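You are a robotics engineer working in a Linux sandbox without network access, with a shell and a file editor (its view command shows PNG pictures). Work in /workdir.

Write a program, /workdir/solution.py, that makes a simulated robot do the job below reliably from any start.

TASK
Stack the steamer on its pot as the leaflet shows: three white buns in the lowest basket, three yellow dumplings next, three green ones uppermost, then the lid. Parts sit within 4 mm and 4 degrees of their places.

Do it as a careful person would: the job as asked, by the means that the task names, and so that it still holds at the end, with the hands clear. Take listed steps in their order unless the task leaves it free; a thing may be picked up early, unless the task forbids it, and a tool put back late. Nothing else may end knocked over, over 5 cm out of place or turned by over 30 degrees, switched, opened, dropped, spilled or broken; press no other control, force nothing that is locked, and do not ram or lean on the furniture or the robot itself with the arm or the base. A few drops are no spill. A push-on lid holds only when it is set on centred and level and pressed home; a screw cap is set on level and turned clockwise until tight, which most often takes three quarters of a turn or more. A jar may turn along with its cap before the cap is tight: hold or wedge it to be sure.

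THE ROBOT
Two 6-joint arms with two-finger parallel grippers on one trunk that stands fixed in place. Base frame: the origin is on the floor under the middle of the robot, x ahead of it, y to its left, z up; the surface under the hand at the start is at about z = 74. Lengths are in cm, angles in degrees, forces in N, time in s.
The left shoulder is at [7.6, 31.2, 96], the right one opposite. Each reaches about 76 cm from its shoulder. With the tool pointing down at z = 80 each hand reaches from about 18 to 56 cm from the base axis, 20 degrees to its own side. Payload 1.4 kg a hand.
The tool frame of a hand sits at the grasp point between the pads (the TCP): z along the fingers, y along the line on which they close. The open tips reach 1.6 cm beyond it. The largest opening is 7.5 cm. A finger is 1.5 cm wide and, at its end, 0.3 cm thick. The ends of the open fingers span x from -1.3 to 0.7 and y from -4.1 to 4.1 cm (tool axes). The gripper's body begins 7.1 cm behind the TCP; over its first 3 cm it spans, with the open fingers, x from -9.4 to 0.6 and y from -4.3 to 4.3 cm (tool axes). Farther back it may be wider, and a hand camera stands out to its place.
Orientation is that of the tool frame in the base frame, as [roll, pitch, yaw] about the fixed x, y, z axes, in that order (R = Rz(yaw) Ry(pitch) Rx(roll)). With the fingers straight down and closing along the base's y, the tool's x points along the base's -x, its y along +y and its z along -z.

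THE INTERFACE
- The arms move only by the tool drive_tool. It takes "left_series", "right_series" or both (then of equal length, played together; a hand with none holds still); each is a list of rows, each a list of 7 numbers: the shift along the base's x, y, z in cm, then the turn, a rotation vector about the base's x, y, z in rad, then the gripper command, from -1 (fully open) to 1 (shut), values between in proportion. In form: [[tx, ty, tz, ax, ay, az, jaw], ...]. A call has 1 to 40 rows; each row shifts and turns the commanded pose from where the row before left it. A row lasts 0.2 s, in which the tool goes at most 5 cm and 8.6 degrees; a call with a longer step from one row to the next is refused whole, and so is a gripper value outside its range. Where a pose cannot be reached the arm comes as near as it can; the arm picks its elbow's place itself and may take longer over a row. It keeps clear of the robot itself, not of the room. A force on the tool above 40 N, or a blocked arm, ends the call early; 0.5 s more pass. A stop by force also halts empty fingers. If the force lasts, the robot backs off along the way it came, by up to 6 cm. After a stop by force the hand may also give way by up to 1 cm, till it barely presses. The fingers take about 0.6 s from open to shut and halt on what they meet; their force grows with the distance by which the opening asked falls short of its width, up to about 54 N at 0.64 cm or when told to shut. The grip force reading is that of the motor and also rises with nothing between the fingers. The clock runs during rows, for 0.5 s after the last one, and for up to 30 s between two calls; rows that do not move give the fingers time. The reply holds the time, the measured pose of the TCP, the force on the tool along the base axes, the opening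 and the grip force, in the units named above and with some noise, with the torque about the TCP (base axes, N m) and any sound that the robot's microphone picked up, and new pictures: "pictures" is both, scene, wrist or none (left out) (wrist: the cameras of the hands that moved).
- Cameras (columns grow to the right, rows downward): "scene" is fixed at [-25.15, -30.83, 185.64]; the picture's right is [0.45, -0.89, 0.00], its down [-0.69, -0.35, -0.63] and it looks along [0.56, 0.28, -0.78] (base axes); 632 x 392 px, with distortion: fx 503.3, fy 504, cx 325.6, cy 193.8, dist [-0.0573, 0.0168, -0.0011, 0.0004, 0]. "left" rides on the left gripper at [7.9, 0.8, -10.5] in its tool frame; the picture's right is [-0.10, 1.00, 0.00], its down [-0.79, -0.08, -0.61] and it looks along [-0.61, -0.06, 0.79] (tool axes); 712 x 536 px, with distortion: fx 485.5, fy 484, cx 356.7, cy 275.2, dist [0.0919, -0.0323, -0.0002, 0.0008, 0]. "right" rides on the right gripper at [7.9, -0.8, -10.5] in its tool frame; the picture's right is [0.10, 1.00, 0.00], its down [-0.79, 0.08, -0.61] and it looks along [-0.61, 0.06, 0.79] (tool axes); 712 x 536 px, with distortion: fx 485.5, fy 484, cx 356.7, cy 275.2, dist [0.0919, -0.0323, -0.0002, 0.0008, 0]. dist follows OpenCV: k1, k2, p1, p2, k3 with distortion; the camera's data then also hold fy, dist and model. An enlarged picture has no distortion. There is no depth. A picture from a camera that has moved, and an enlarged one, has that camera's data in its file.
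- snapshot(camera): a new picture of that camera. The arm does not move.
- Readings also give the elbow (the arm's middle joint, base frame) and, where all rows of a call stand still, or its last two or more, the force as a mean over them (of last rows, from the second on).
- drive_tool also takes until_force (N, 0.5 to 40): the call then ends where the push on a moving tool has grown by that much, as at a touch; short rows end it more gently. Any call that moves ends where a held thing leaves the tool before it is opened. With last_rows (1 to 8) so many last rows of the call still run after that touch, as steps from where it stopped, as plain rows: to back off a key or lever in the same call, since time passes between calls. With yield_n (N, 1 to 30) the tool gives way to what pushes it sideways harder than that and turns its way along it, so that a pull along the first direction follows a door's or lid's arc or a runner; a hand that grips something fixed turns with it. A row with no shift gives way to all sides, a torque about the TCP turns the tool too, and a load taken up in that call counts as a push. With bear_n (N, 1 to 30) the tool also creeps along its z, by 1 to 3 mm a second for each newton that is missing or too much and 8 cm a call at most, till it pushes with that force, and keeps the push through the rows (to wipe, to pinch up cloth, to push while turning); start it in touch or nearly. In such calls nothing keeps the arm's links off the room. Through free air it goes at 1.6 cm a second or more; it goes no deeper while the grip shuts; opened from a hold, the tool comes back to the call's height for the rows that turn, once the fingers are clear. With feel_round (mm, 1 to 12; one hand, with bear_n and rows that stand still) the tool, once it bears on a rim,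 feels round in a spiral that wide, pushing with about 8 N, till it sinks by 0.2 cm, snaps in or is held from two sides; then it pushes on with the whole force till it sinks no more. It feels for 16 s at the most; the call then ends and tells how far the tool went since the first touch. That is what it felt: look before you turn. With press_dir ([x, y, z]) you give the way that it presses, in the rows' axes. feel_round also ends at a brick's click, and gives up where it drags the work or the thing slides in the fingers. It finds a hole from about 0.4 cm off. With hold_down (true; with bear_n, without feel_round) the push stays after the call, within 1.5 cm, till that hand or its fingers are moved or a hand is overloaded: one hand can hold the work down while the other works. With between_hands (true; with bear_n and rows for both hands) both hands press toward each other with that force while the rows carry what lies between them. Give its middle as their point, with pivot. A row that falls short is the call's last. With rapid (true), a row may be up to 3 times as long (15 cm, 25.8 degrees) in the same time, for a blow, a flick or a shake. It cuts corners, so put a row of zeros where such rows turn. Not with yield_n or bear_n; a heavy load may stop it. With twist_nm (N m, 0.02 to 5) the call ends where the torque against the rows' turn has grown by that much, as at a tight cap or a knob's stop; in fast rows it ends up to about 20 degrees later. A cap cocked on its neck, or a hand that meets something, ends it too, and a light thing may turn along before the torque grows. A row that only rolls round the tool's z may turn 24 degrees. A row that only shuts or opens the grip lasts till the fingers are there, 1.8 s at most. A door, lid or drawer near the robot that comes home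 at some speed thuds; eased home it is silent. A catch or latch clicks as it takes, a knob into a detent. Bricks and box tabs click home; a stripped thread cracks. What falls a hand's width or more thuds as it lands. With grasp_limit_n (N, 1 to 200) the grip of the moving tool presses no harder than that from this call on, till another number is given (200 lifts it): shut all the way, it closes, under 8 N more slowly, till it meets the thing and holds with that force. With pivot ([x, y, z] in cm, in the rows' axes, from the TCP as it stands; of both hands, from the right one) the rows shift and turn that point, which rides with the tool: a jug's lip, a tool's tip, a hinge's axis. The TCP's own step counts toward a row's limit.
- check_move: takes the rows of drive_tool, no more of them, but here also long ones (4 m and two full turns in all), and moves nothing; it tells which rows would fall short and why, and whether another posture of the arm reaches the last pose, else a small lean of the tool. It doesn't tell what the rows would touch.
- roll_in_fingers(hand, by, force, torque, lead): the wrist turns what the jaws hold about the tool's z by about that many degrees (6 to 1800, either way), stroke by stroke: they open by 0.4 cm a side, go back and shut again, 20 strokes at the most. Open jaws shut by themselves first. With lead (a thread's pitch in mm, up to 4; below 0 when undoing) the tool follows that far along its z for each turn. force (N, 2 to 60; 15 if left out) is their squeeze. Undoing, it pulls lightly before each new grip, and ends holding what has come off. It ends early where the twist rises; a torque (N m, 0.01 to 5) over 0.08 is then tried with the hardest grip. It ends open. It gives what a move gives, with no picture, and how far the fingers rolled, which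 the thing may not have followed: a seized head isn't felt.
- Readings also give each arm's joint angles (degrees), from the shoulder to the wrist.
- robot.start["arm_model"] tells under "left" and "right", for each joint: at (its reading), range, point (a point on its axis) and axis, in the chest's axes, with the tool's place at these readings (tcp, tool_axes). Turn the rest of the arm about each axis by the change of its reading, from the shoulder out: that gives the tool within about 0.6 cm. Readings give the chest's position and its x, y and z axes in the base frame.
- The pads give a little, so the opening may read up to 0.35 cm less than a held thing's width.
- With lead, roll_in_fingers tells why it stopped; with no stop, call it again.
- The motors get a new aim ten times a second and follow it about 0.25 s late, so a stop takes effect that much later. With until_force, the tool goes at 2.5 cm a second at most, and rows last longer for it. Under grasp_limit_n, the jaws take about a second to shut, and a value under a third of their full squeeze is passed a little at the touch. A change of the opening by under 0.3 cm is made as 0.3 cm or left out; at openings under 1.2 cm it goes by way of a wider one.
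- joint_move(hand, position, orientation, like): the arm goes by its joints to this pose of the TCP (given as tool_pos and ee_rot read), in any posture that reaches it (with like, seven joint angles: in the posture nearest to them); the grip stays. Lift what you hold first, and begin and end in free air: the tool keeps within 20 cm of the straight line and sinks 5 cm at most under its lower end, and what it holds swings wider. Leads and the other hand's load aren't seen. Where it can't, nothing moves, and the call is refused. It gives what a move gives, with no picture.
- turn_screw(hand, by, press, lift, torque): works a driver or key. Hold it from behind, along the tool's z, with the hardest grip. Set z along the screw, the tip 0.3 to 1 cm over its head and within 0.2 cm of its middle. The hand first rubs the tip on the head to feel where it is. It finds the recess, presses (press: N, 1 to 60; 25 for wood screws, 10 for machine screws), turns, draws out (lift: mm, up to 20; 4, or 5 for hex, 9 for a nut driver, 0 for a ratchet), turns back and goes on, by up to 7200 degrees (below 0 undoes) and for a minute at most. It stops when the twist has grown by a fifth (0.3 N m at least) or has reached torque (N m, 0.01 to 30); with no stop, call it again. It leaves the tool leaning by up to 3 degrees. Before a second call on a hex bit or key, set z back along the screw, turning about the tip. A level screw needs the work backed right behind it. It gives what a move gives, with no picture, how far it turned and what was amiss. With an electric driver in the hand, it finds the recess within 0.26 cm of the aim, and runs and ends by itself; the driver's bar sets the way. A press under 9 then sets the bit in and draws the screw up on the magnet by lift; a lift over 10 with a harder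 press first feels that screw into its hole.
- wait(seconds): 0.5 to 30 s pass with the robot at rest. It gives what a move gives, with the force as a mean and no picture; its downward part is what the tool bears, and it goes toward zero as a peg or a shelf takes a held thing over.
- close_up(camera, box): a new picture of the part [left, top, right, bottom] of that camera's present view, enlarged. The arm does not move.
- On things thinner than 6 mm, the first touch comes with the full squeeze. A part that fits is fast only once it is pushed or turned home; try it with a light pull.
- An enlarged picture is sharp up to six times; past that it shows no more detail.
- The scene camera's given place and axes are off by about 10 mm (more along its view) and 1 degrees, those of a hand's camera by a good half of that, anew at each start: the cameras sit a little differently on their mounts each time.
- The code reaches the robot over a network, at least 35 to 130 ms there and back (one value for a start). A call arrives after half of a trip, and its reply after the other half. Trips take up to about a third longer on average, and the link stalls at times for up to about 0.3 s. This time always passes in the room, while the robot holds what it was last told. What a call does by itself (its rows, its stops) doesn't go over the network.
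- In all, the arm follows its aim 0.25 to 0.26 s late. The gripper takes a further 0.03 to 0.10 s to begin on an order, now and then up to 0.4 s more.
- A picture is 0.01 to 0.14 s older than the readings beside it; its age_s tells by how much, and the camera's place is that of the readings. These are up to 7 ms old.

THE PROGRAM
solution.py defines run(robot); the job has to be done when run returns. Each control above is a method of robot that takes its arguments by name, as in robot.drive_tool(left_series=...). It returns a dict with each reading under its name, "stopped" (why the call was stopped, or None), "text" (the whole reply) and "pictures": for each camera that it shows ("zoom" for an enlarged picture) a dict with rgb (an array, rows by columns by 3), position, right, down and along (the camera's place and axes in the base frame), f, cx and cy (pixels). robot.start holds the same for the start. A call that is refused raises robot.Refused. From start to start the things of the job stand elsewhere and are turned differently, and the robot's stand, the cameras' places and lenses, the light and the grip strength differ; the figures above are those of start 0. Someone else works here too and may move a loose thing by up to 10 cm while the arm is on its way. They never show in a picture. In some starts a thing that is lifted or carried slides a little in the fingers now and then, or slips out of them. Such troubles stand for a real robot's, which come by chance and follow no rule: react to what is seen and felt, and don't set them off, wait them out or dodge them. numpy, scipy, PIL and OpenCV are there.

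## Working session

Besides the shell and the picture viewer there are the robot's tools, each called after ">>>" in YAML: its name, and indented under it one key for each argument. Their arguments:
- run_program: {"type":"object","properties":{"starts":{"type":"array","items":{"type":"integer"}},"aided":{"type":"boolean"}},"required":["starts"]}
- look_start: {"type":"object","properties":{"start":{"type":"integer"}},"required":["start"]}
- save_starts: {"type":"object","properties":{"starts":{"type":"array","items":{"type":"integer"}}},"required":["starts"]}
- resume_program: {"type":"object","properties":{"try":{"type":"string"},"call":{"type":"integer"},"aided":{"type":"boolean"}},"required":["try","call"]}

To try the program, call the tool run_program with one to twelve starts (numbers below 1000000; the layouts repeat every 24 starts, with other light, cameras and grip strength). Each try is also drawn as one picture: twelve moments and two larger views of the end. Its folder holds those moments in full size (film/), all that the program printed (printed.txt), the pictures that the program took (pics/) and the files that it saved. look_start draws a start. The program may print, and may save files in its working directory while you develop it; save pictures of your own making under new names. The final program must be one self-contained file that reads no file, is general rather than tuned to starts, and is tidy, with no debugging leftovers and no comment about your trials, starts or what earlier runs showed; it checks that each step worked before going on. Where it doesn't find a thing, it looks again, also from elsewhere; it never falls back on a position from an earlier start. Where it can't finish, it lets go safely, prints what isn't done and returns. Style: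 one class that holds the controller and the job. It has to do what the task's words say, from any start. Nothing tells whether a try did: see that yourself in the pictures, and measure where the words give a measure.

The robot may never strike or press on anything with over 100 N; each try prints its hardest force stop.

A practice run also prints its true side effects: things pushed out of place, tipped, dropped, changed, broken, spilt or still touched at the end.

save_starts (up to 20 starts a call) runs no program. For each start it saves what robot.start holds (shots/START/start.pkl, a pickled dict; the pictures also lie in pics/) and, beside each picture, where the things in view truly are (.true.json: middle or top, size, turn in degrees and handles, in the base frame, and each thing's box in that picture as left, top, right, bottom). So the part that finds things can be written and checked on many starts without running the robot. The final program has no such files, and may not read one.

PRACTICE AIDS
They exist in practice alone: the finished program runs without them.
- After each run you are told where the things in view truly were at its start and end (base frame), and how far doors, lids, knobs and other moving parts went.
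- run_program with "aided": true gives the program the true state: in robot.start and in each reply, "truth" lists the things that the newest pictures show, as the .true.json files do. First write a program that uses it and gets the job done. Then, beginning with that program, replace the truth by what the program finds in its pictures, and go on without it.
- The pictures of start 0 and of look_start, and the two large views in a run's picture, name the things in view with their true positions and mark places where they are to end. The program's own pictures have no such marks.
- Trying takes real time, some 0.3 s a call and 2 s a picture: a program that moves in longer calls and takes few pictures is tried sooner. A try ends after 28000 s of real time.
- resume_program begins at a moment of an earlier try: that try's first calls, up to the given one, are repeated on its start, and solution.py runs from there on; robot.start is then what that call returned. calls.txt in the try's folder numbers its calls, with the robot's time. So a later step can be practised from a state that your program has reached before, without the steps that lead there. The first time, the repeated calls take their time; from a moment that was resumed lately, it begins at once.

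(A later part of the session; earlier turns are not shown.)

```bash
cd /workdir/runs; cat 035_start27/printed.txt | tail -20; cat ../src/z_dev.py; cat ../dev/tr.py ../dev/brief.py
```

```text
calls 613 clock 1298.9 cpu 182


# ======================================================================== DEV
import pickle, time, traceback
np.set_printoptions(precision=2, suppress=True, linewidth=190)
KIND = {'steamer pot': 'pot', 'steamer basket': 'basket', 'steamer lid': 'lid', 'pork bun': 'bun', 'shumai dumpling': 'shumai', 'cabbage dumpling': 'green'}
LOG = open('dev.log', 'w')
def log(*a):
    print(*a, file=LOG, flush=True)
_print = print
def print(*a, **k):
    _print(*a, **{'file': LOG, 'flush': True, **k})
def overlay(v):
    im = v.rgb[..., ::-1].copy()
    cs, _ = cv2.findContours(v.clear, cv2.RETR_LIST, cv2.CHAIN_APPROX_SIMPLE); cv2.drawContours(im, cs, -1, (255, 128, 0), 1)
    for th, sup, odd, n, px, f in getattr(v, 'log', []):
        for u, k in zip(px, f): cv2.circle(im, tuple((u * 16).astype(int).tolist()), 14, (0, 0, 255) if k else (255, 0, 255), -1, cv2.LINE_AA, 4)
        cv2.putText(im, '%s %.2f %.0f' % (th.kind[:2], sup, odd), tuple((px.mean(0) - (35, 0)).astype(int).tolist()), 0, .5, (255, 0, 0) if sup > .55 and odd < 40 else (0, 255, 255), 2)
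    return im
EV = []
def pack(S, x):
    if isinstance(x, list): return [pack(S, y) for y in x]
    if isinstance(x, dict): return {k: pack(S, y) for k, y in x.items()}
    if isinstance(x, Record):
        if hasattr(x, 'soft'): return ('view', x.n)
        if hasattr(x, 'part'): return ('thing', x.id)
        if hasattr(x, 'below'): return ('slot', [i for i, o in enumerate(S.slots) if o is x][0])
        return ('record', dict(x.__dict__))
    return x
def op(name):
    def method(self, *a):
        self.depth += 1; packed = [pack(self, x) for x in a] if self.depth == 1 else None
        try: return getattr(Show, name)(self, *a)
        finally:
            self.depth -= 1
            if not self.depth: EV.append(('op', self.robot.n, name, packed, None if name == 'assume' else {t.id: (t.kind, self.place(t), t.hand) for t in self.things}))
    return method
class Spy:
    def __init__(s, robot):
        s.r = robot; s.start = robot.start; s.Refused = robot.Refused; s.n = 0; s.truth = None; s.clock = 0; s.last = robot.start
    def __getattr__(s, name):
        def call(**k):
            r = getattr(s.r, name)(**k); s.n += 1
            if name == 'snapshot': s.truth = r.get('truth')
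            if r.get('truth'): EV.append(('truth', s.n, name, [(KIND.get(t['name'], t['name']), *t['centre'], t.get('yaw', 0), t.get('tilt', 0)) for t in r['truth']]))
            if 'left_grip_force' in r: EV.append(('feel', s.n, r['clock'], {h: (r[h + '_gripper_width'], r[h + '_grip_force'], *r[h + '_wrist_force']) for h in HANDS}))
            if r.get('stopped') or 'heard' in r.get('text', '').lower() or 'sound' in r.get('text', '').lower(): print('EVENT', s.n, r.get('stopped'), [l for l in r['text'].split('\n') if 'sound' in l.lower() or 'heard' in l.lower()])
            if 'clock' in r: s.clock = r['clock']; s.last = r
            return r
        return call
class Show(Steamer):
    shots = 0; moves = []; depth = 0; ids = 0
    def add(self, *a):
        t = super().add(*a); self.ids += 1; t.id = self.ids; return t
    pot = property(lambda self: self.base.thing)
    def develop(self, hand, picture):
        v = super().develop(hand, picture); v.rgb = np.asarray(picture['rgb']); v.truth = self.robot.truth; v.n = self.robot.n
        EV.append(('view', v.n, hand, {k: x for k, x in picture.items() if k != 'rgb'})); return v
    def true_of(self, v, th):
        c = [t for t in v.truth or [] if KIND.get(t['name']) == th.kind]
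        mid = apply(self.pose(th), [(0, 0, SHAPES[th.kind].height / 2)])[0]
        if not c: return None, mid
        t = min(c, key=lambda t: norm(np.array(t['centre']) - mid - getattr(self, 'gauge', 0)))
        return (t if norm(np.array(t['centre']) - mid) < 6 else None), mid
    def study(self, v):
        v.log = []
        super().study(v)
        if self.pot is not None:
            im = overlay(v); cv2.imwrite('v%03d.jpg' % v.n, im, [cv2.IMWRITE_JPEG_QUALITY, 85])
            s = []
            t, mid = self.true_of(v, self.pot)
            if t: self.gauge = np.array(t['centre']) - mid
            for th, sup, odd, n, px, f in v.log:
                x = '%s%s %.2f/%.0f' % (th.kind[:2], '*' if th.hand else '', sup, odd) + ('' if any(th is o for o in v.seen) else ' MISS')
                t, mid = self.true_of(v, th)
                if t and (th.hand or norm(mid[:2] - self.place(self.pot)[:2]) < 8 or norm(mid - self.tool(v.hand)[:3, 3]) < 10):
                    x += ' e%s tl%.0f/%s' % ((mid + getattr(self, 'gauge', 0) - t['centre']).round(2), np.degrees(np.arccos(min(1, self.pose(th)[2, 2]))), t['tilt'])
                    s.append(x)
                elif 'MISS' in x or not v.truth and th.hand: s.append(x)
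            for b, ang, share, cnt in getattr(v, 'slats', []):
                t, mid = self.true_of(v, b)
                rd = bearing(self.pose(b)[:3, :3] @ level(ang))
                s.append('sl%s %.1f sh%.2f n%d est %.1f' % ('*' if b.hand else '', wrap(rd - (t['yaw'] if t else self.handles), 180), share, cnt, wrap(self.slat_bearing(b) - (t['yaw'] if t else self.handles), 180)))
            v.slats = []
            print('   look', v.n, v.hand[0], 't%.0f' % self.robot.clock, len(v.seen), '|', ' | '.join(s))
        return v
    def drive(self, hand, path, pace):
        q0 = self.posture[hand].joints; a0 = self.arms[hand].aim
        super().drive(hand, path, pace)
        self.moves.append(dict(hand=hand, q0=q0, a0=a0, path=np.array(path), q=self.posture[hand].joints, aim=self.arms[hand].aim, n=self.robot.n, load=self.arms[hand].load and self.arms[hand].load.kind, held=self.arms[hand].load and self.own_pose(self.arms[hand].load)))
    def settle(self, hand, goal, tolerance, point=(0, 0, 0), **k):
        def err(): return step(self.tool(hand, joints=self.sunk(hand, goal, point) if k.get('hovering') else None) @ frame(point), goal @ frame(point))
        n = self.robot.n; e0 = err()
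        ok = super().settle(hand, goal, tolerance, point, **k)
        print('   settle' + 'H' * k.get('hovering', 0), self.robot.n, ok, self.robot.n - n, e0, '->', err())
        return ok
    def take_pot(self, views):
        super().take_pot(views); print('handles %.1f' % self.handles)
class Dev(Show):
    def is_right(self, slot):
        return super().is_right(slot) or NO_MENDING
NO_MENDING = False
for name in ('assume', 'study', 'take_stock', 'take_pot', 'find_board', 'discover', 'take_up', 'hand_over', 'loosen', 'lose', 'seat'): setattr(Dev, name, op(name))
def run(robot):
    S = Dev(Spy(robot)); t0 = time.process_time()
    try:
        EXPERIMENT(S) if 'EXPERIMENT' in globals() else S.run()
    except Exception:
        print(traceback.format_exc()); _print(traceback.format_exc()[-600:])
    pickle.dump(S.moves, open('moves.pkl', 'wb'))
    start = {k: x for k, x in robot.start.items() if k != 'pictures'}; start['pictures'] = {c: {k: x for k, x in p.items() if k != 'rgb'} for c, p in robot.start['pictures'].items()}
    pickle.dump((start, EV), open('events.pkl', 'wb'))
    print('END', S.robot.n, S.robot.clock)
    _print('calls', S.robot.n, 'clock', S.robot.clock, 'cpu %.0f' % (time.process_time() - t0))
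from ana import *
run,lo,hi,kinds=sys.argv[1],int(sys.argv[2]),int(sys.argv[3]),sys.argv[4].split(',')
start,EV=load(run)
M={m['n']:m for m in pickle.load(open(f'/workdir/runs/{run}/moves.pkl','rb'))}
F={e[1]:e for e in EV if e[0]=='feel'}
for e in EV:
    if e[0]=='truth' and lo<=e[1]<=hi:
        s=' '.join('%s(%.1f %.1f %.1f t%d)'%(t[0][:2],*t[1:4],t[5]) for t in e[3] if t[0] in kinds and norm(np.array(t[1:3])-(63.3,3.9))<9)
        m=M.get(e[1])
        if m: s+=' %s want %s got %s F%s'%(m['hand'][0],(m['path'][-1]-m['q0']).round(1),(m['q']-m['q0']).round(1),np.round(F[e[1]][3][m['hand']][2:],0))
        print(e[1],e[2][:4],s)
import sys,re
run=sys.argv[1]; lo=int(sys.argv[2]) if len(sys.argv)>2 else 0; hi=int(sys.argv[3]) if len(sys.argv)>3 else 10**9
mode=sys.argv[4] if len(sys.argv)>4 else 'b'
n=0
for l in open(f'/workdir/runs/{run}/dev.log'):
    m=re.match(r'\s+(look|settleH?) (\d+)',l)
    if m: n=int(m.group(2))
    if not lo<=n<=hi: continue
    l=re.sub(r' +',' ',l.rstrip()).replace('[ ','[').replace(' ]',']')
    if mode=='b':
        if re.match(r' (look|route|viewpoint|setting)|discover',l): continue
        if l.startswith(' settle') and 'True' in l: continue
        print(n,l[:170])
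    elif mode=='m':
        if re.match(r' (route|viewpoint)|discover',l): continue
        if l.startswith(' look'):
            p=l.split(' | '); l=' | '.join([p[0]]+[x for x in p[1:] if '*' in x and not x.startswith('sl') or 'MISS' in x])
        print(l[:220])
    else: print(l[:330])
```

```bash
cd /workdir/dev; python3 brief.py 035_start27 0 1000 b | cut -c1-190 | head -150
```

```text
0 handles 44.2
0 plan basket [75.9 39.8 74.] left 1.85 4.0 tilt 56.0 incline 0.0 lean 0.0 heads 36.0 37.0
53 closed basket 0.59 [0.08 0.04 0.14 -0.06 0.67 0.26]
73 seated? [-0.01 0.06 0.17 0.1 -0.92 -43.72] -0.1
73  release 74 [2.91 2.88 2.86] 2.35
84 reviewed basket [0.15 0.02 0.28 0.07] [2]
84 plan bun [62.6 22.6 75.2] left 1.54 6.9 tilt 54.0 incline 0.0 lean 0.0 heads -6.0 -46.0
96 closed bun 4.02 [-0.02 0.03 0.01 0.27 1.12 0.02]
114  gap 0.78 drop 0.00
115  release 116 [0.61 0.72 0.72] 5.92
115 plan bun [56.7 16.9 75.2] left 0.03 6.0 tilt 51.0 incline 6.0 lean 0.0 heads -84.0 20.0
115 plan bun [43.6 12.7 75.2] right 0.97 6.9 tilt 57.0 incline 0.0 lean 0.0 heads 36.0 44.0
132 closed bun 4.05 [-0.07 -0.08 0.01 -1.48 0.86 0.08]
146  gap 0.40 drop 0.40
147  release 148 [0.17 0.25 0.37] 5.15
147 plan bun [56.7 16.9 75.2] left -0.09 6.0 tilt 33.0 incline -9.0 lean 0.0 heads 54.0 -16.0
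164 closed bun 4.14 [0.33 -0.11 0.1 0.53 -0.13 0.07]
167 EVENT 170 stopped in row 30 (left hand): the held thing left the tool; the commanded pose is now the measured one []
167 SHORT 170 stopped in row 30 (left hand): the held thing left the tool; the commanded pose is now the measured one []
167 the bun slipped out of the left hand
176 seek bun [60.8 4.6 82.4] 0.61 [60.1 6.2 80.4]
192 plan stray bun [64.4 7.3 82.] right -3.4 5.5 {'head': np.float64(37.5), 'tilt': np.float64(52.0), 'roll': np.int64(0), 'askew': np.float64(-0.0), 'put': np.float64(-0.75)
206 closed bun 3.86 [0.15 0.06 -0.12 -0.42 1.18 0.21]
209  aside -0.77 [44.4 9.2 78.7 -53. 119. 25.8] lean 1.0
216  release 217 [0.69 0.68 0.69] 5.87
216 a stray bun had to go back to the board first
222 seek bun [44.7 9.6 77.2] 0.72 [44.7 9.7 75.2]
239 plan bun [44.5 9.6 75.2] left -0.06 6.0 tilt 33.0 incline -9.0 lean 0.0 heads -84.0 -16.0
253 closed bun 4.0 [0.06 -0.01 0.06 0.2 0.35 -0.07]
268  gap 0.16 drop 0.59
271  settleH 271 False 3 [-0.08 -0. 0. 0.99 2.23 0.07] -> [-0.17 0.04 0. 1.09 2.45 0.07]
277  settle 277 False 3 [-1.14 0.52 -1.07 2.23 4.87 0.06] -> [-0.84 0.39 -0.75 1.51 3.64 0.09]
277  release 278 [0.66 0.79 0.92] 5.89
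293 reviewed bun [0.31 0.02 0.35 0.] [2, 3, 2]
293 reviewed bun [2.69 0.21 5.86 0.] [2, 3, 2]
293 reviewed bun [1.06 0. 0.03 0.] [2, 3, 2]
293 plan bun [66.5 5.9 80.6] right 0.28 6.9 tilt 57.0 incline -7.0 lean 0.0 heads 51.0 56.0
307 closed bun 0.0 [-0.21 0. -0.04 -0.75 1.73 0.49]
307 the fingers missed the bun
327 reviewed bun [1.48 0.2 7.91 0.] [2, 3, 2]
327 reviewed bun [3.03 0.1 3.18 0.] [2, 3, 2]
327 reviewed bun [1. 0.02 0.21 0.] [2, 3, 2]
327 plan bun [64.8 2. 80.2] right -1.63 5.3 tilt 51.0 incline -12.0 lean 0.0 heads 26.0 38.0
341 closed bun 4.0 [-0.1 -0.09 -0.03 -0.6 0.63 0.23]
357  gap -0.04 drop 0.80
359  release 360 [-0.25 -0.14 -0.09] 5.11
359 plan bun [66.8 5.6 80.5] right 0.18 6.9 tilt 57.0 incline -7.0 lean 0.0 heads 43.0 56.0
378  settle 378 False 6 [-0.2 -0.14 -1.49 -2.02 3.3 -0.24] -> [-0.12 -0.05 -0.36 -0.38 2.2 0.8]
378 closed bun 0.01 [0.26 -0.12 -0.08 0.09 1.34 0.59]
378 the fingers missed the bun
399 reviewed bun [0.75 0.01 0.12 0.] [1, 3, 2]
399 reviewed bun [3.22 0.02 2.39 0.] [1, 3, 2]
399 reviewed bun [0.99 0.02 0.2 0.] [1, 3, 2]
399 plan bun [65.2 1.3 80.4] right -1.12 6.0 tilt 48.0 incline -12.0 lean 0.0 heads 20.0 32.0
413 closed bun 4.05 [-0.06 0.05 -0.1 -0.48 0.66 -0.16]
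428  gap 0.23 drop 0.80
432  settle 432 False 3 [0.18 0.09 0.6 0.16 0.06 0.11] -> [0.15 0.07 0.18 0.11 0.2 0.11]
432  release 433 [-0.06 0.04 0.08] 5.15
432 plan bun [66.2 5.9 80.] right -0.21 6.9 tilt 57.0 incline -7.0 lean 0.0 heads 54.0 56.0
439 a bun is no longer where it was
444 seek bun [66.2 5.9 82.4] 0.62 [59.1 5.8 80.4]
461 plan stray bun [58.6 6.5 82.4] left -5.72 6.5 {'head': np.float64(90.0), 'tilt': np.float64(-48.0), 'roll': np.int64(0), 'askew': np.float64(30.0), 'put': np.float64(-2.7
469  settle 469 False 3 [0.6 -0.05 0.2 -0.13 0.04 0.7] -> [0.16 0.01 0.04 0.17 -0.18 -0.53]
478  settleH 478 False 6 [0.77 -0.14 0. 3.54 2.49 1.33] -> [0.12 0.07 0. 0.87 1.08 -1.11]
484  settle 484 False 6 [-0.66 0.2 -3.72 1.49 4.89 -1.08] -> [-0.78 0.46 -3.6 4.49 4.37 0.82]
484 the left hand does not get to the bun
484 plan stray bun [58.6 6.5 82.4] left -5.72 6.5 {'head': np.float64(90.0), 'tilt': np.float64(-48.0), 'roll': np.int64(0), 'askew': np.float64(31.0), 'put': np.float64(-2.6
501  settle 501 False 6 [-0.74 0.26 -3.69 1.79 4.8 -1.35] -> [-1.02 0.55 -3.53 5.77 5.31 1.33]
501 the left hand does not get to the bun
501 plan stray bun [58.7 6.5 82.4] left -5.57 6.5 {'head': np.float64(30.0), 'tilt': np.float64(60.0), 'roll': np.int64(-20), 'askew': np.float64(46.0), 'put': np.float64(-3.
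519  settleH 519 False 6 [0.33 -0.37 0. -0.61 0.76 -0.69] -> [-0.04 -0.23 0. -0.13 1.61 -0.69]
520 closed bun 3.89 [-0.12 -0.17 -0.24 -0.91 2.8 -1.14]
523 the bun slipped out of the left hand
530 seek bun [59.7 6.1 82.2] 0.54 [60.8 6.5 80.4]
547 plan stray bun [60.5 6.3 82.7] right -6.71 6.5 {'head': np.float64(52.5), 'tilt': np.float64(56.0), 'roll': np.int64(0), 'askew': np.float64(-78.0), 'put': np.float64(-3.
560 closed bun 3.61 [0.29 -0.52 -0.23 -1.9 0.15 -1.51]
563 the bun slipped out of the right hand
569 seek bun [58.6 7.8 82.4] 0.39 [60.5 5.1 80.5]
574 seek bun [58.6 7.8 82.4] 0.52 [60.5 5.5 80.5]
590 plan stray bun [61.6 1.3 82.] left -4.56 5.5 {'head': np.float64(337.5), 'tilt': np.float64(40.0), 'roll': np.int64(-20), 'askew': np.float64(-13.0), 'put': np.float64(-1
608  settle 608 False 6 [-0.28 0.06 -1.04 0.61 1.83 -0.64] -> [-0.31 0.08 -0.52 -0. 0.65 -0.67]
608 the left hand does not get to the bun
608 plan bun [61.6 1.3 80.4] left -inf 6.9 tilt 54.0 incline 19.0 lean 0.0 heads 0.0 14.0
608 no hold was found for a bun
608 plan bun [61.6 1.3 80.4] left -inf 6.9 tilt 54.0 incline 19.0 lean 0.0 heads 0.0 14.0
608 no hold was found for a bun
608 plan bun [61.6 1.3 80.4] left -inf 6.9 tilt 54.0 incline 19.0 lean 0.0 heads 0.0 14.0
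608 no hold was found for a bun
608 plan bun [61.6 1.3 80.4] left -inf 6.9 tilt 54.0 incline 19.0 lean 0.0 heads 0.0 14.0
608 no hold was found for a bun
608 Stopped: the step with the bun did not succeed
608 Not in place: bun, bun, bun, basket, shumai, shumai, shumai, basket, green, green, green, lid
608 END 613 1298.9
```

```bash
cd /workdir/dev; python3 brief.py 035_start45 0 420 b | cut -c1-190 | head -120
```

```text
0 handles 46.3
0 plan basket [70.8 38.8 74.] left 2.11 4.0 tilt 40.0 incline 0.0 lean 0.0 heads 30.0 33.0
56 closed basket 0.61 [-0.09 0.04 -0.17 0.52 1.96 0.44]
76  settleH 76 False 6 [0.65 0.11 0. -0.2 -0.28 0.15] -> [0.09 0.04 0. 0.15 0.43 0.31]
79 seated? [-0.07 0.09 0.07 0.28 -0.85 -50.33] -0.0
79  release 80 [2.43 2.43 2.43] 2.32
90 reviewed basket [0.32 0.21 0.2 0.7] [2]
90 plan basket [63.5 5.7 78.9] left 2.12 4.0 tilt 32.0 incline 0.0 lean 0.0 heads 20.0 19.0
106 closed basket 0.61 [0.02 0.1 0.1 -0.92 0.8 -0.19]
128 seated? [-0.02 -0.05 0.13 0.13 -1.19 -57.25] 0.0
128  release 129 [1.66 1.66 1.66] 2.32
139 reviewed basket [0.32 0.48 0.44 0.68] [2]
139 plan basket [63.9 5.8 78.7] left 2.12 4.0 tilt 36.0 incline 0.0 lean 0.0 heads 37.0 36.0
154 closed basket 0.62 [0.19 -0.07 0.45 -0.05 -0.75 -0.2]
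176  settleH 176 False 6 [0.5 0.22 0. -0.11 -0.34 -0.07] -> [-0.02 0.07 0. 0.17 0.37 0.23]
180 seated? [0.11 -0.07 0.1 0.28 -0.94 -63.55] -0.1
180  release 181 [1.2 1.18 1.18] 2.32
191 reviewed basket [0.33 0.38 0.35 0.33] [2]
191 plan basket [64.2 6.2 78.8] left 2.12 4.0 tilt 36.0 incline 0.0 lean 0.0 heads 31.0 30.0
208 closed basket 0.59 [0.07 -0.09 -0.09 -0.2 -0.11 0.11]
226 seated? [0.09 0.01 0.16 0.35 -1.04 -70.25] 0.1
226  release 227 [1.99 1.96 1.94] 2.39
237 reviewed basket [0.32 0.3 0.52 0.34] [2]
237 plan basket [64.5 6.4 78.8] left 2.12 4.0 tilt 36.0 incline 0.0 lean 0.0 heads 30.0 30.0
249 closed basket 0.61 [0.14 0.06 0.16 0.41 -0.16 0.28]
269 seated? [-0.13 -0.01 0.15 0.19 -0.71 -75.1] 0.1
269  release 270 [1.9 1.85 1.82] 2.32
280 reviewed basket [0.1 0.2 0.29 0.45] [2]
280 plan bun [60.3 24.7 75.2] left 1.53 6.9 tilt 54.0 incline 0.0 lean 0.0 heads 6.0 -20.0
293 closed bun 4.01 [-0.13 -0.11 -0.08 0.23 1.58 -0.2]
296 EVENT 297 stopped in row 10 (left hand): the held thing left the tool; the commanded pose is now the measured one []
296 SHORT 297 stopped in row 10 (left hand): the held thing left the tool; the commanded pose is now the measured one []
296 the bun slipped out of the left hand
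303 seek bun [61. 24.8 77.2] 0.59 [62.2 26.1 75.2]
319 plan bun [62.3 26. 75.2] left 1.53 6.9 tilt 57.0 incline 0.0 lean 0.0 heads -66.0 -56.0
338  settle 338 False 6 [-0.47 -0.08 -1.24 -0.27 1.87 -0.05] -> [0.21 -0.02 0.03 0.27 -0.31 -0.14]
338 closed bun 3.94 [0.2 -0.02 0.01 0.3 -0.3 -0.13]
352  gap 0.85 drop 0.00
353  release 354 [0.89 0.89 0.89] 5.93
353 plan bun [55.2 18.6 75.2] left 0.7 6.0 tilt 51.0 incline 6.0 lean 0.0 heads -72.0 28.0
353 plan bun [42.9 13. 75.2] left 0.65 6.0 tilt 51.0 incline 6.0 lean 0.0 heads -24.0 28.0
367 closed bun 3.89 [0.05 -0.07 0.24 -0.69 0.64 -0.08]
386  gap 0.53 drop 0.40
389  release 390 [0.28 0.41 0.55] 5.09
389 plan bun [42.9 13. 75.2] left 0.27 6.9 tilt 30.0 incline -8.0 lean 0.0 heads 42.0 -14.0
403 closed bun 3.92 [0.12 -0.14 0.16 0.09 0.14 -0.13]
417  gap 0.40 drop 0.40
420  release 421 [0.09 0.2 0.3] 5.12
```

```bash
cd /workdir/dev; python3 brief.py 035_start45 56 140 f | grep -v -E "route|viewpoint" | cut -c1-250; python3 tr.py 035_start45 56 135 pot,basket | cut -c1-200
```

```text
 settle 56 True 3 [-0.21 0.03 -1.3 -0.63 2.89 -0.02] -> [0.09 -0.02 -0.07 0.32 1.47 0.2]
closed basket 0.61 [-0.09 0.04 -0.17 0.52 1.96 0.44]
 setting merit 1.70 [0. 0. 0. 0. 0. -44.05] held [3.49 -7.44 3.79 36.21 -135. -11.72]
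 look 64 l t138 2 |
 look 66 r t140 4 | po 0.84/10 e[0. 0. 0.] tl0/0 | ba* 0.96/2 e[0.16 0.11 -0.13] tl5/5 | sl* 2.1 sh0.72 n8579 est 1.9
 setting merit 1.70 [0. 0. 0. 0. 0. -49.91] held [2.7 -7.31 3.74 35.06 -135.05 -14.83]
 settle 67 True 1 [0.09 -0.44 -0.55 2.46 0.41 -5.54] -> [0.04 -0.2 0.2 -0.01 -0.1 -1.95]
 look 70 r t146 4 | po 0.68/6 e[0. 0. 0.] tl0/0 | ba* 0.96/6 e[0.03 0.03 -0.08] tl1/2 | sl 2.2 sh0.71 n3843 est 0.9 | sl* 2.4 sh0.89 n9367 est 2.1
 setting merit 1.70 [0. 0. 0. 0. 0. -50.15] held [2.72 -7.23 3.7 34.98 -135.11 -15.07]
 settleH 76 False 6 [0.65 0.11 0. -0.2 -0.28 0.15] -> [0.09 0.04 0. 0.15 0.43 0.31]
 look 79 r t159 3 | ba* 0.94/5 e[0.08 0.08 -0.03] tl1/1 | sl 2.4 sh0.86 n4547 est 1.4 | sl* 2.5 sh0.89 n9482 est 2.2
seated? [-0.07 0.09 0.07 0.28 -0.85 -50.33] -0.0
 release 80 [2.43 2.43 2.43] 2.32
 look 86 l t172 4 | ba 0.98/7 e[0.16 -0.06 -0.43] tl1/0 | sl 2.8 sh0.91 n7167 est 1.8 | sl 3.2 sh0.90 n9916 est 3.1
 look 90 r t177 2 | ba 0.91/24 e[0.29 0.18 -0.21] tl0/0 | ba 0.93/8 e[0.29 0.18 -0.21] tl0/0 | sl 2.9 sh0.88 n10176 est 3.0 | sl 2.7 sh0.85 n5330 est 2.0
reviewed basket [0.32 0.21 0.2 0.7] [2]
plan basket [63.5 5.7 78.9] left 2.12 4.0 tilt 32.0 incline 0.0 lean 0.0 heads 20.0 19.0
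 look 97 l t189 3 | ba 0.88/23 e[0.23 -0.14 -0.32] tl1/0 | ba 0.86/8 e[0.23 -0.14 -0.32] tl1/0 | sl 3.1 sh0.89 n3297 est 3.0 | sl 2.7 sh0.82 n1378 est 2.0
 settle 98 True 1 [-0.02 -0.99 0.23 0.68 -0.2 -1.11] -> [0.04 0.14 0.24 0.56 0.47 -0.13]
 look 101 l t195 3 | ba 0.92/13 e[0.36 -0.12 -0.38] tl1/0 | sl 3.3 sh0.87 n3221 est 3.1
 settleH 102 True 1 [0.34 -0.01 0. -0.02 -0.07 -0.33] -> [0.13 0.08 0. 0.15 0.42 -0.3]
 settle 106 True 4 [-0.07 0.16 -1.17 0.54 1.55 -0.29] -> [-0.04 0.1 0.08 -0.91 1.02 -0.51]
closed basket 0.61 [0.02 0.1 0.1 -0.92 0.8 -0.19]
 setting merit 1.70 [0. 0. 0. 0. 0. -51.12] held [2.56 -7.6 3.74 30.79 -144.75 -9.83]
 look 116 l t225 1 | sl 2.6 sh0.85 n2831 est 2.1
 look 118 r t226 4 | po 0.82/14 e[0. 0. 0.] tl0/0 | ba* 0.97/2 e[0.1 0.02 -0.05] tl3/3 | sl* 3.1 sh0.68 n8362 est 2.8
 setting merit 1.59 [0. 0. 0. 0. 0. -57.14] held [1.7 -7.42 3.82 30.47 -143.86 -10.51]
 settle 121 True 3 [-0.2 -0.42 -0.58 0.84 -1.09 -6.53] -> [-0.1 0.24 -0.35 -0.37 -0.73 -0.47]
 look 124 r t236 4 | po 0.68/5 e[0. 0. 0.] tl0/0 | ba* 0.96/9 e[0.08 -0.04 -0.03] tl2/2 | sl 2.9 sh0.59 n2726 est 2.2 | sl* 3.9 sh0.88 n9100 est 3.8
 setting merit 1.53 [0. 0. 0. 0. 0. -57.23] held [1.88 -7.31 3.51 30.43 -143.81 -10.62]
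 settleH 125 True 1 [0.54 -0.18 0. 0.1 -0.17 -0.52] -> [0.01 0.06 0. 0.41 0.94 0.02]
 look 128 r t243 3 | ba* 0.96/1 e[0.11 -0.04 -0.07] tl1/1 | sl 3.2 sh0.83 n4294 est 2.3 | sl* 3.3 sh0.89 n9339 est 3.3
seated? [-0.02 -0.05 0.13 0.13 -1.19 -57.25] 0.0
 release 129 [1.66 1.66 1.66] 2.32
 look 135 l t256 4 | ba 0.94/11 e[0.42 -0.05 -0.64] tl1/0 | sl 4.0 sh0.91 n7137 est 2.9 | sl 4.2 sh0.90 n9866 est 4.1
 look 139 r t261 2 | ba 0.92/24 e[0.44 0.15 -0.48] tl0/0 | ba 0.92/8 e[0.44 0.15 -0.48] tl0/0 | sl 3.8 sh0.88 n10246 est 3.9 | sl 3.7 sh0.85 n5077 est 3.1
reviewed basket [0.32 0.48 0.44 0.68] [2]
plan basket [63.9 5.8 78.7] left 2.12 4.0 tilt 36.0 incline 0.0 lean 0.0 heads 37.0 36.0
56 driv po(63.3 3.9 77.0 t0) l want [ 0.   0.   0.  -0.3  0.4  0. ] got [-0.1 -0.  -0.  -0.2  0.3  0. ] F[-5. -2. -1.]
57 driv po(63.3 3.9 77.0 t0)
58 driv po(63.3 3.9 77.0 t0) l want [-0.  -6.5  6.5 -3.2 -0.   0. ] got [-0.2 -6.3  5.9 -2.8  0.  -0. ] F[19.  4. -2.]
59 chec po(63.3 3.9 77.0 t0)
60 driv po(63.3 3.9 77.0 t0) ba(63.1 4.3 86.8 t5) l want [-37.7 -19.7  20.5  13.  -22.1 -36. ] got [-37.8 -19.6  20.7  12.9 -21.8 -35.6] F[-1.  1. -3.]
61 chec po(63.3 3.9 77.0 t0) ba(63.1 4.3 86.8 t5)
62 driv po(63.3 3.9 77.0 t0) ba(63.1 4.3 86.9 t5) r want [  2.9  -6.1  -5.5  12.4   9.6 -18.7] got [  3.1  -6.5  -5.   11.8   8.8 -18.1] F[-7. -1. -2.]
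63 wait po(63.3 3.9 77.0 t0) ba(63.1 4.3 86.9 t5)
64 snap po(63.3 3.9 77.0 t0) ba(63.1 4.3 86.9 t5)
65 wait po(63.3 3.9 77.0 t0) ba(63.1 4.3 86.9 t5)
66 snap po(63.3 3.9 77.0 t0) ba(63.1 4.3 86.9 t5)
67 driv po(63.3 3.9 77.0 t0) ba(63.2 4.0 86.1 t3) l want [-0.3  1.2 -1.  -1.4  0.   4.5] got [-0.2  1.4 -0.9 -1.3 -0.   4.7] F[-8.  5. -1.]
68 driv po(63.3 3.9 77.0 t0) ba(62.8 3.6 83.8 t1) l want [ 0.3  2.5 -0.4 -1.4  1.3  2.2] got [ 0.4  2.5 -0.2 -1.4  1.4  2.4] F[-12.   7.  -1.]
69 wait po(63.3 3.9 77.0 t0) ba(62.9 3.6 83.8 t2)
70 snap po(63.3 3.9 77.0 t0) ba(62.9 3.6 83.8 t2)
71 driv po(63.3 3.9 77.0 t0) ba(63.3 3.7 84.0 t2) l want [ 0.4  0.   0.  -1.5  0.2  0.3] got [ 0.3 -0.1 -0.1 -0.9  0.   0.4] F[-2.  1. -1.]
72 driv po(63.3 3.9 77.0 t0) ba(63.7 3.6 84.3 t3) l want [ 0.1  0.   0.  -0.5  0.2  0. ] got [ 0.2 -0.   0.  -1.1  0.3 -0.1] F[ 4. -3. -0.]
73 driv po(63.3 3.9 77.0 t0) ba(63.5 3.7 84.1 t3) l want [-0.4  0.   0.   0.7  0.   0. ] got [-0.4 -0.   0.   0.7 -0.  -0. ] F[ 2. -1. -3.]
74 driv po(63.3 3.9 77.0 t0) ba(63.3 3.4 84.1 t3) l want [-0.2  0.   0.   0.   0.   0. ] got [-0.3  0.1 -0.1  0.1 -0.   0. ] F[-2.  1. -3.]
75 driv po(63.3 3.9 77.0 t0) ba(63.4 3.6 84.1 t3) l want [ 0.5  0.   0.  -0.2 -0.2  0. ] got [ 0.5 -0.1  0.1 -0.2 -0.1 -0. ] F[-3.  1. -3.]
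76 driv po(63.3 3.9 77.0 t0) ba(63.4 3.8 84.0 t2) l want [ 0.1  0.   0.   0.3 -0.2  0. ] got [ 0.  -0.   0.2  0.1 -0.2  0. ] F[ 7. -5. -0.]
77 driv po(63.3 3.9 77.0 t0) ba(63.1 3.9 82.2 t1) l want [0.  1.8 0.  0.  0.  0. ] got [-0.2  1.8  0.  -0.  -0.   0. ] F[-8.  5.  0.]
78 wait po(63.3 3.9 77.0 t0) ba(63.1 3.9 82.2 t1)
79 snap po(63.3 3.9 77.0 t0) ba(63.1 3.9 82.2 t1)
80 driv po(63.3 3.9 77.0 t0) ba(63.1 4.0 82.1 t0)
81 driv po(63.3 3.9 77.0 t0) ba(63.1 4.0 82.1 t0) l want [-0.9 -7.1  2.6  1.5 -0.7 -0.8] got [-0.8 -7.5  3.1  1.8 -0.9 -0.5] F[10. -4. -0.]
82 chec po(63.3 3.9 77.0 t0) ba(63.1 4.0 82.1 t0)
83 driv po(63.3 3.9 77.0 t0) ba(63.1 4.0 82.1 t0) l want [  9.1  -4.2 -11.7  20.6  43.5 -31.8] got [  9.2  -4.5 -10.8  19.8  42.8 -31.4] F[-1. -1. -2.]
84 driv po(63.3 3.9 77.0 t0) ba(63.1 4.0 82.1 t0)
85 wait po(63.3 3.9 77.0 t0) ba(63.1 4.0 82.1 t0)
86 snap po(63.3 3.9 77.0 t0) ba(63.1 4.0 82.1 t0)
87 chec po(63.3 3.9 77.0 t0) ba(63.1 4.0 82.1 t0)
88 driv po(63.3 3.9 77.0 t0) ba(63.1 4.0 82.1 t0) r want [  1.   -8.4  27.2 -27.9   1.6  36.9] got [  0.9  -8.1  26.8 -27.4   1.2  36.3] F[ 6. -0.  0.]
89 wait po(63.3 3.9 77.0 t0) ba(63.1 4.0 82.1 t0)
90 snap po(63.3 3.9 77.0 t0) ba(63.1 4.0 82.1 t0)
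91 chec po(63.3 3.9 77.0 t0) ba(63.1 4.0 82.1 t0)
92 driv po(63.3 3.9 77.0 t0) ba(63.1 4.0 82.1 t0) r want [  3.7  -1.4  -1.    1.3   8.5 -17.6] got [  3.8  -1.5  -0.7   0.8   7.8 -17.1] F[ 2.  0. -1.]
93 driv po(63.3 3.9 77.0 t0) ba(63.1 4.0 82.1 t0)
94 chec po(63.3 3.9 77.0 t0) ba(63.1 4.0 82.1 t0)
95 driv po(63.3 3.9 77.0 t0) ba(63.1 4.0 82.1 t0) l want [ -3.6  14.7  -4.8 -11.4 -31.   38.6] got [ -3.6  14.9  -4.9 -11.3 -30.5  38. ] F[ 3. -2.  4.]
96 wait po(63.3 3.9 77.0 t0) ba(63.1 4.0 82.1 t0)
97 snap po(63.3 3.9 77.0 t0) ba(63.1 4.0 82.1 t0)
98 driv po(63.3 3.9 77.0 t0) ba(63.1 4.0 82.1 t0) l want [-1.1  0.   0.  -0.7 -0.6  0. ] got [-1.2 -0.1  0.1 -0.7 -0.6 -0.1] F[ 3. -0. -0.]
99 driv po(63.3 3.9 77.0 t0) ba(63.1 4.0 82.1 t0) l want [ 0.1  4.4 -3.7  2.2 -0.2  0.4] got [ 0.3  4.1 -3.2  1.9 -0.1  0.1] F[-10.   5.  -1.]
100 wait po(63.3 3.9 77.0 t0) ba(63.1 4.0 82.1 t0)
101 snap po(63.3 3.9 77.0 t0) ba(63.1 4.0 82.1 t0)
102 driv po(63.3 3.9 77.0 t0) ba(63.1 4.0 82.1 t0) l want [ 0.2  0.   0.  -1.   0.   0. ] got [ 0.1 -0.1 -0.  -0.5  0.  -0. ] F[-4.  1. -1.]
103 driv po(63.3 3.9 77.0 t0) ba(63.1 4.0 82.1 t0) l want [ 0.2  1.3  0.  -0.3  0.   0. ] got [ 0.3  1.5 -0.  -1.  -0.   0. ] F[-8.  3.  1.]
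104 driv po(63.3 3.9 77.0 t0) ba(63.1 4.0 82.1 t0) l want [-0.8  0.   0.   0.6 -0.9  0. ] got [-0.5 -0.1  0.   0.7 -0.6 -0.1] F[-2.  2. -1.]
105 driv po(63.3 3.9 77.0 t0) ba(63.1 4.0 82.1 t0) l want [-0.4  0.   0.  -0.2 -0.5  0. ] got [-0.6  0.  -0.1 -0.2 -0.7 -0. ] F[ 2.  0. -0.]
106 driv po(63.3 3.9 77.0 t0) ba(63.1 4.0 82.1 t0) l want [0.5 0.  0.  0.3 0.  0. ] got [ 0.5 -0.   0.1  0.1  0.   0.1] F[ 1. -1. -1.]
107 driv po(63.5 3.9 77.0 t0) ba(63.7 4.0 82.2 t1)
108 driv po(63.5 3.9 77.0 t0) ba(64.0 4.0 85.8 t3) l want [-0.  -5.1  2.6 -0.7 -0.1  0. ] got [-0.  -4.8  2.2 -0.6 -0.1 -0. ] F[17. -8. -0.]
109 chec po(63.5 3.9 77.0 t0) ba(63.9 4.0 85.8 t3)
110 driv po(63.5 3.9 77.0 t0) ba(63.9 4.0 85.8 t3) r want [-14.7 -53.4  41.5  37.2  33.  -81.3] got [-14.5 -53.1  41.3  36.7  32.6 -80.7] F[ 4.  2. -0.]
111 chec po(63.5 3.9 77.0 t0) ba(63.9 4.0 85.8 t3)
112 driv po(63.5 3.9 77.0 t0) ba(63.7 4.2 86.7 t3) l want [ 0.3 -1.5  0.   1.1  0.8  0.8] got [ 0.3 -1.1  0.3  0.7  0.5  0.6] F[ 3. -2. -2.]
113 chec po(63.5 3.9 77.0 t0) ba(63.7 4.2 86.7 t3)
114 driv po(63.5 3.9 77.0 t0) ba(63.7 4.3 86.7 t3) r want [  9.4  62.  -64.9 -11.6 -40.3  62.7] got [  9.6  61.5 -64.3 -11.8 -39.8  62.1] F[10.  1.  2.]
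115 wait po(63.5 3.9 77.0 t0) ba(63.7 4.3 86.7 t3)
116 snap po(63.5 3.9 77.0 t0) ba(63.7 4.3 86.7 t3)
117 wait po(63.5 3.9 77.0 t0) ba(63.7 4.3 86.8 t3)
118 snap po(63.5 3.9 77.0 t0) ba(63.7 4.3 86.8 t3)
119 driv po(63.5 3.9 77.0 t0) ba(63.2 4.1 85.7 t2) l want [-0.5  0.6  0.  -1.7  1.2  4.7] got [-0.4  1.1  0.1 -1.2  1.2  4.7] F[-12.   5.  -1.]
120 driv po(63.5 3.9 77.0 t0) ba(63.7 3.6 86.8 t4) l want [ 0.  -0.7  0.  -0.7  0.8  1.5] got [ 0.1 -1.  -0.1 -1.6  0.9  1.4] F[14. -7. -1.]
121 driv po(63.5 3.9 77.0 t0) ba(63.4 3.7 86.7 t3) l want [0.4 0.  0.  1.  0.2 0. ] got [0.2 0.1 0.1 0.7 0.1 0.1] F[ 5. -2. -2.]
122 driv po(63.5 3.9 77.0 t0) ba(63.2 4.0 84.1 t2) l want [ 0.3  1.3  3.2 -3.5  0.6  0.6] got [ 0.4  1.2  3.4 -3.6  0.6  0.5] F[-2. -1.  2.]
123 wait po(63.5 3.9 77.0 t0) ba(63.2 4.0 84.0 t2)
124 snap po(63.5 3.9 77.0 t0) ba(63.2 4.0 84.0 t2)
125 driv po(63.5 3.9 77.0 t0) ba(63.7 3.7 84.4 t3) l want [ 0.   0.   0.  -1.6  0.1  0.5] got [-0.1 -0.1 -0.  -1.6  0.2  0.5] F[ 2. -2. -1.]
126 driv po(63.5 3.9 77.0 t0) ba(63.3 3.9 82.3 t1) l want [0.  2.1 0.  0.  0.  0. ] got [-0.   2.1  0.1 -0.  -0.   0. ] F[-13.   4.   0.]
127 wait po(63.5 3.9 77.0 t0) ba(63.3 3.9 82.3 t1)
128 snap po(63.5 3.9 77.0 t0) ba(63.3 3.9 82.3 t1)
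129 driv po(63.5 3.9 77.0 t0) ba(63.3 3.9 82.1 t0)
130 driv po(63.5 3.9 77.0 t0) ba(63.3 3.9 82.1 t0) l want [-0.5 -7.8  4.   0.5 -0.3 -0.4] got [-0.3 -7.5  3.4  0.7 -0.4 -0.4] F[15. -6.  2.]
131 chec po(63.5 3.9 77.0 t0) ba(63.3 3.9 82.1 t0)
132 driv po(63.5 3.9 77.0 t0) ba(63.3 3.9 82.1 t0) l want [  4.4  -8.1  -4.4  18.9  29.8 -45.4] got [  4.6  -7.9  -4.1  18.5  29.3 -44.8] F[-1.  1. -2.]
133 driv po(63.5 3.9 77.0 t0) ba(63.3 3.9 82.1 t0)
134 wait po(63.5 3.9 77.0 t0) ba(63.3 3.9 82.1 t0)
135 snap po(63.5 3.9 77.0 t0) ba(63.3 3.9 82.1 t0)
```

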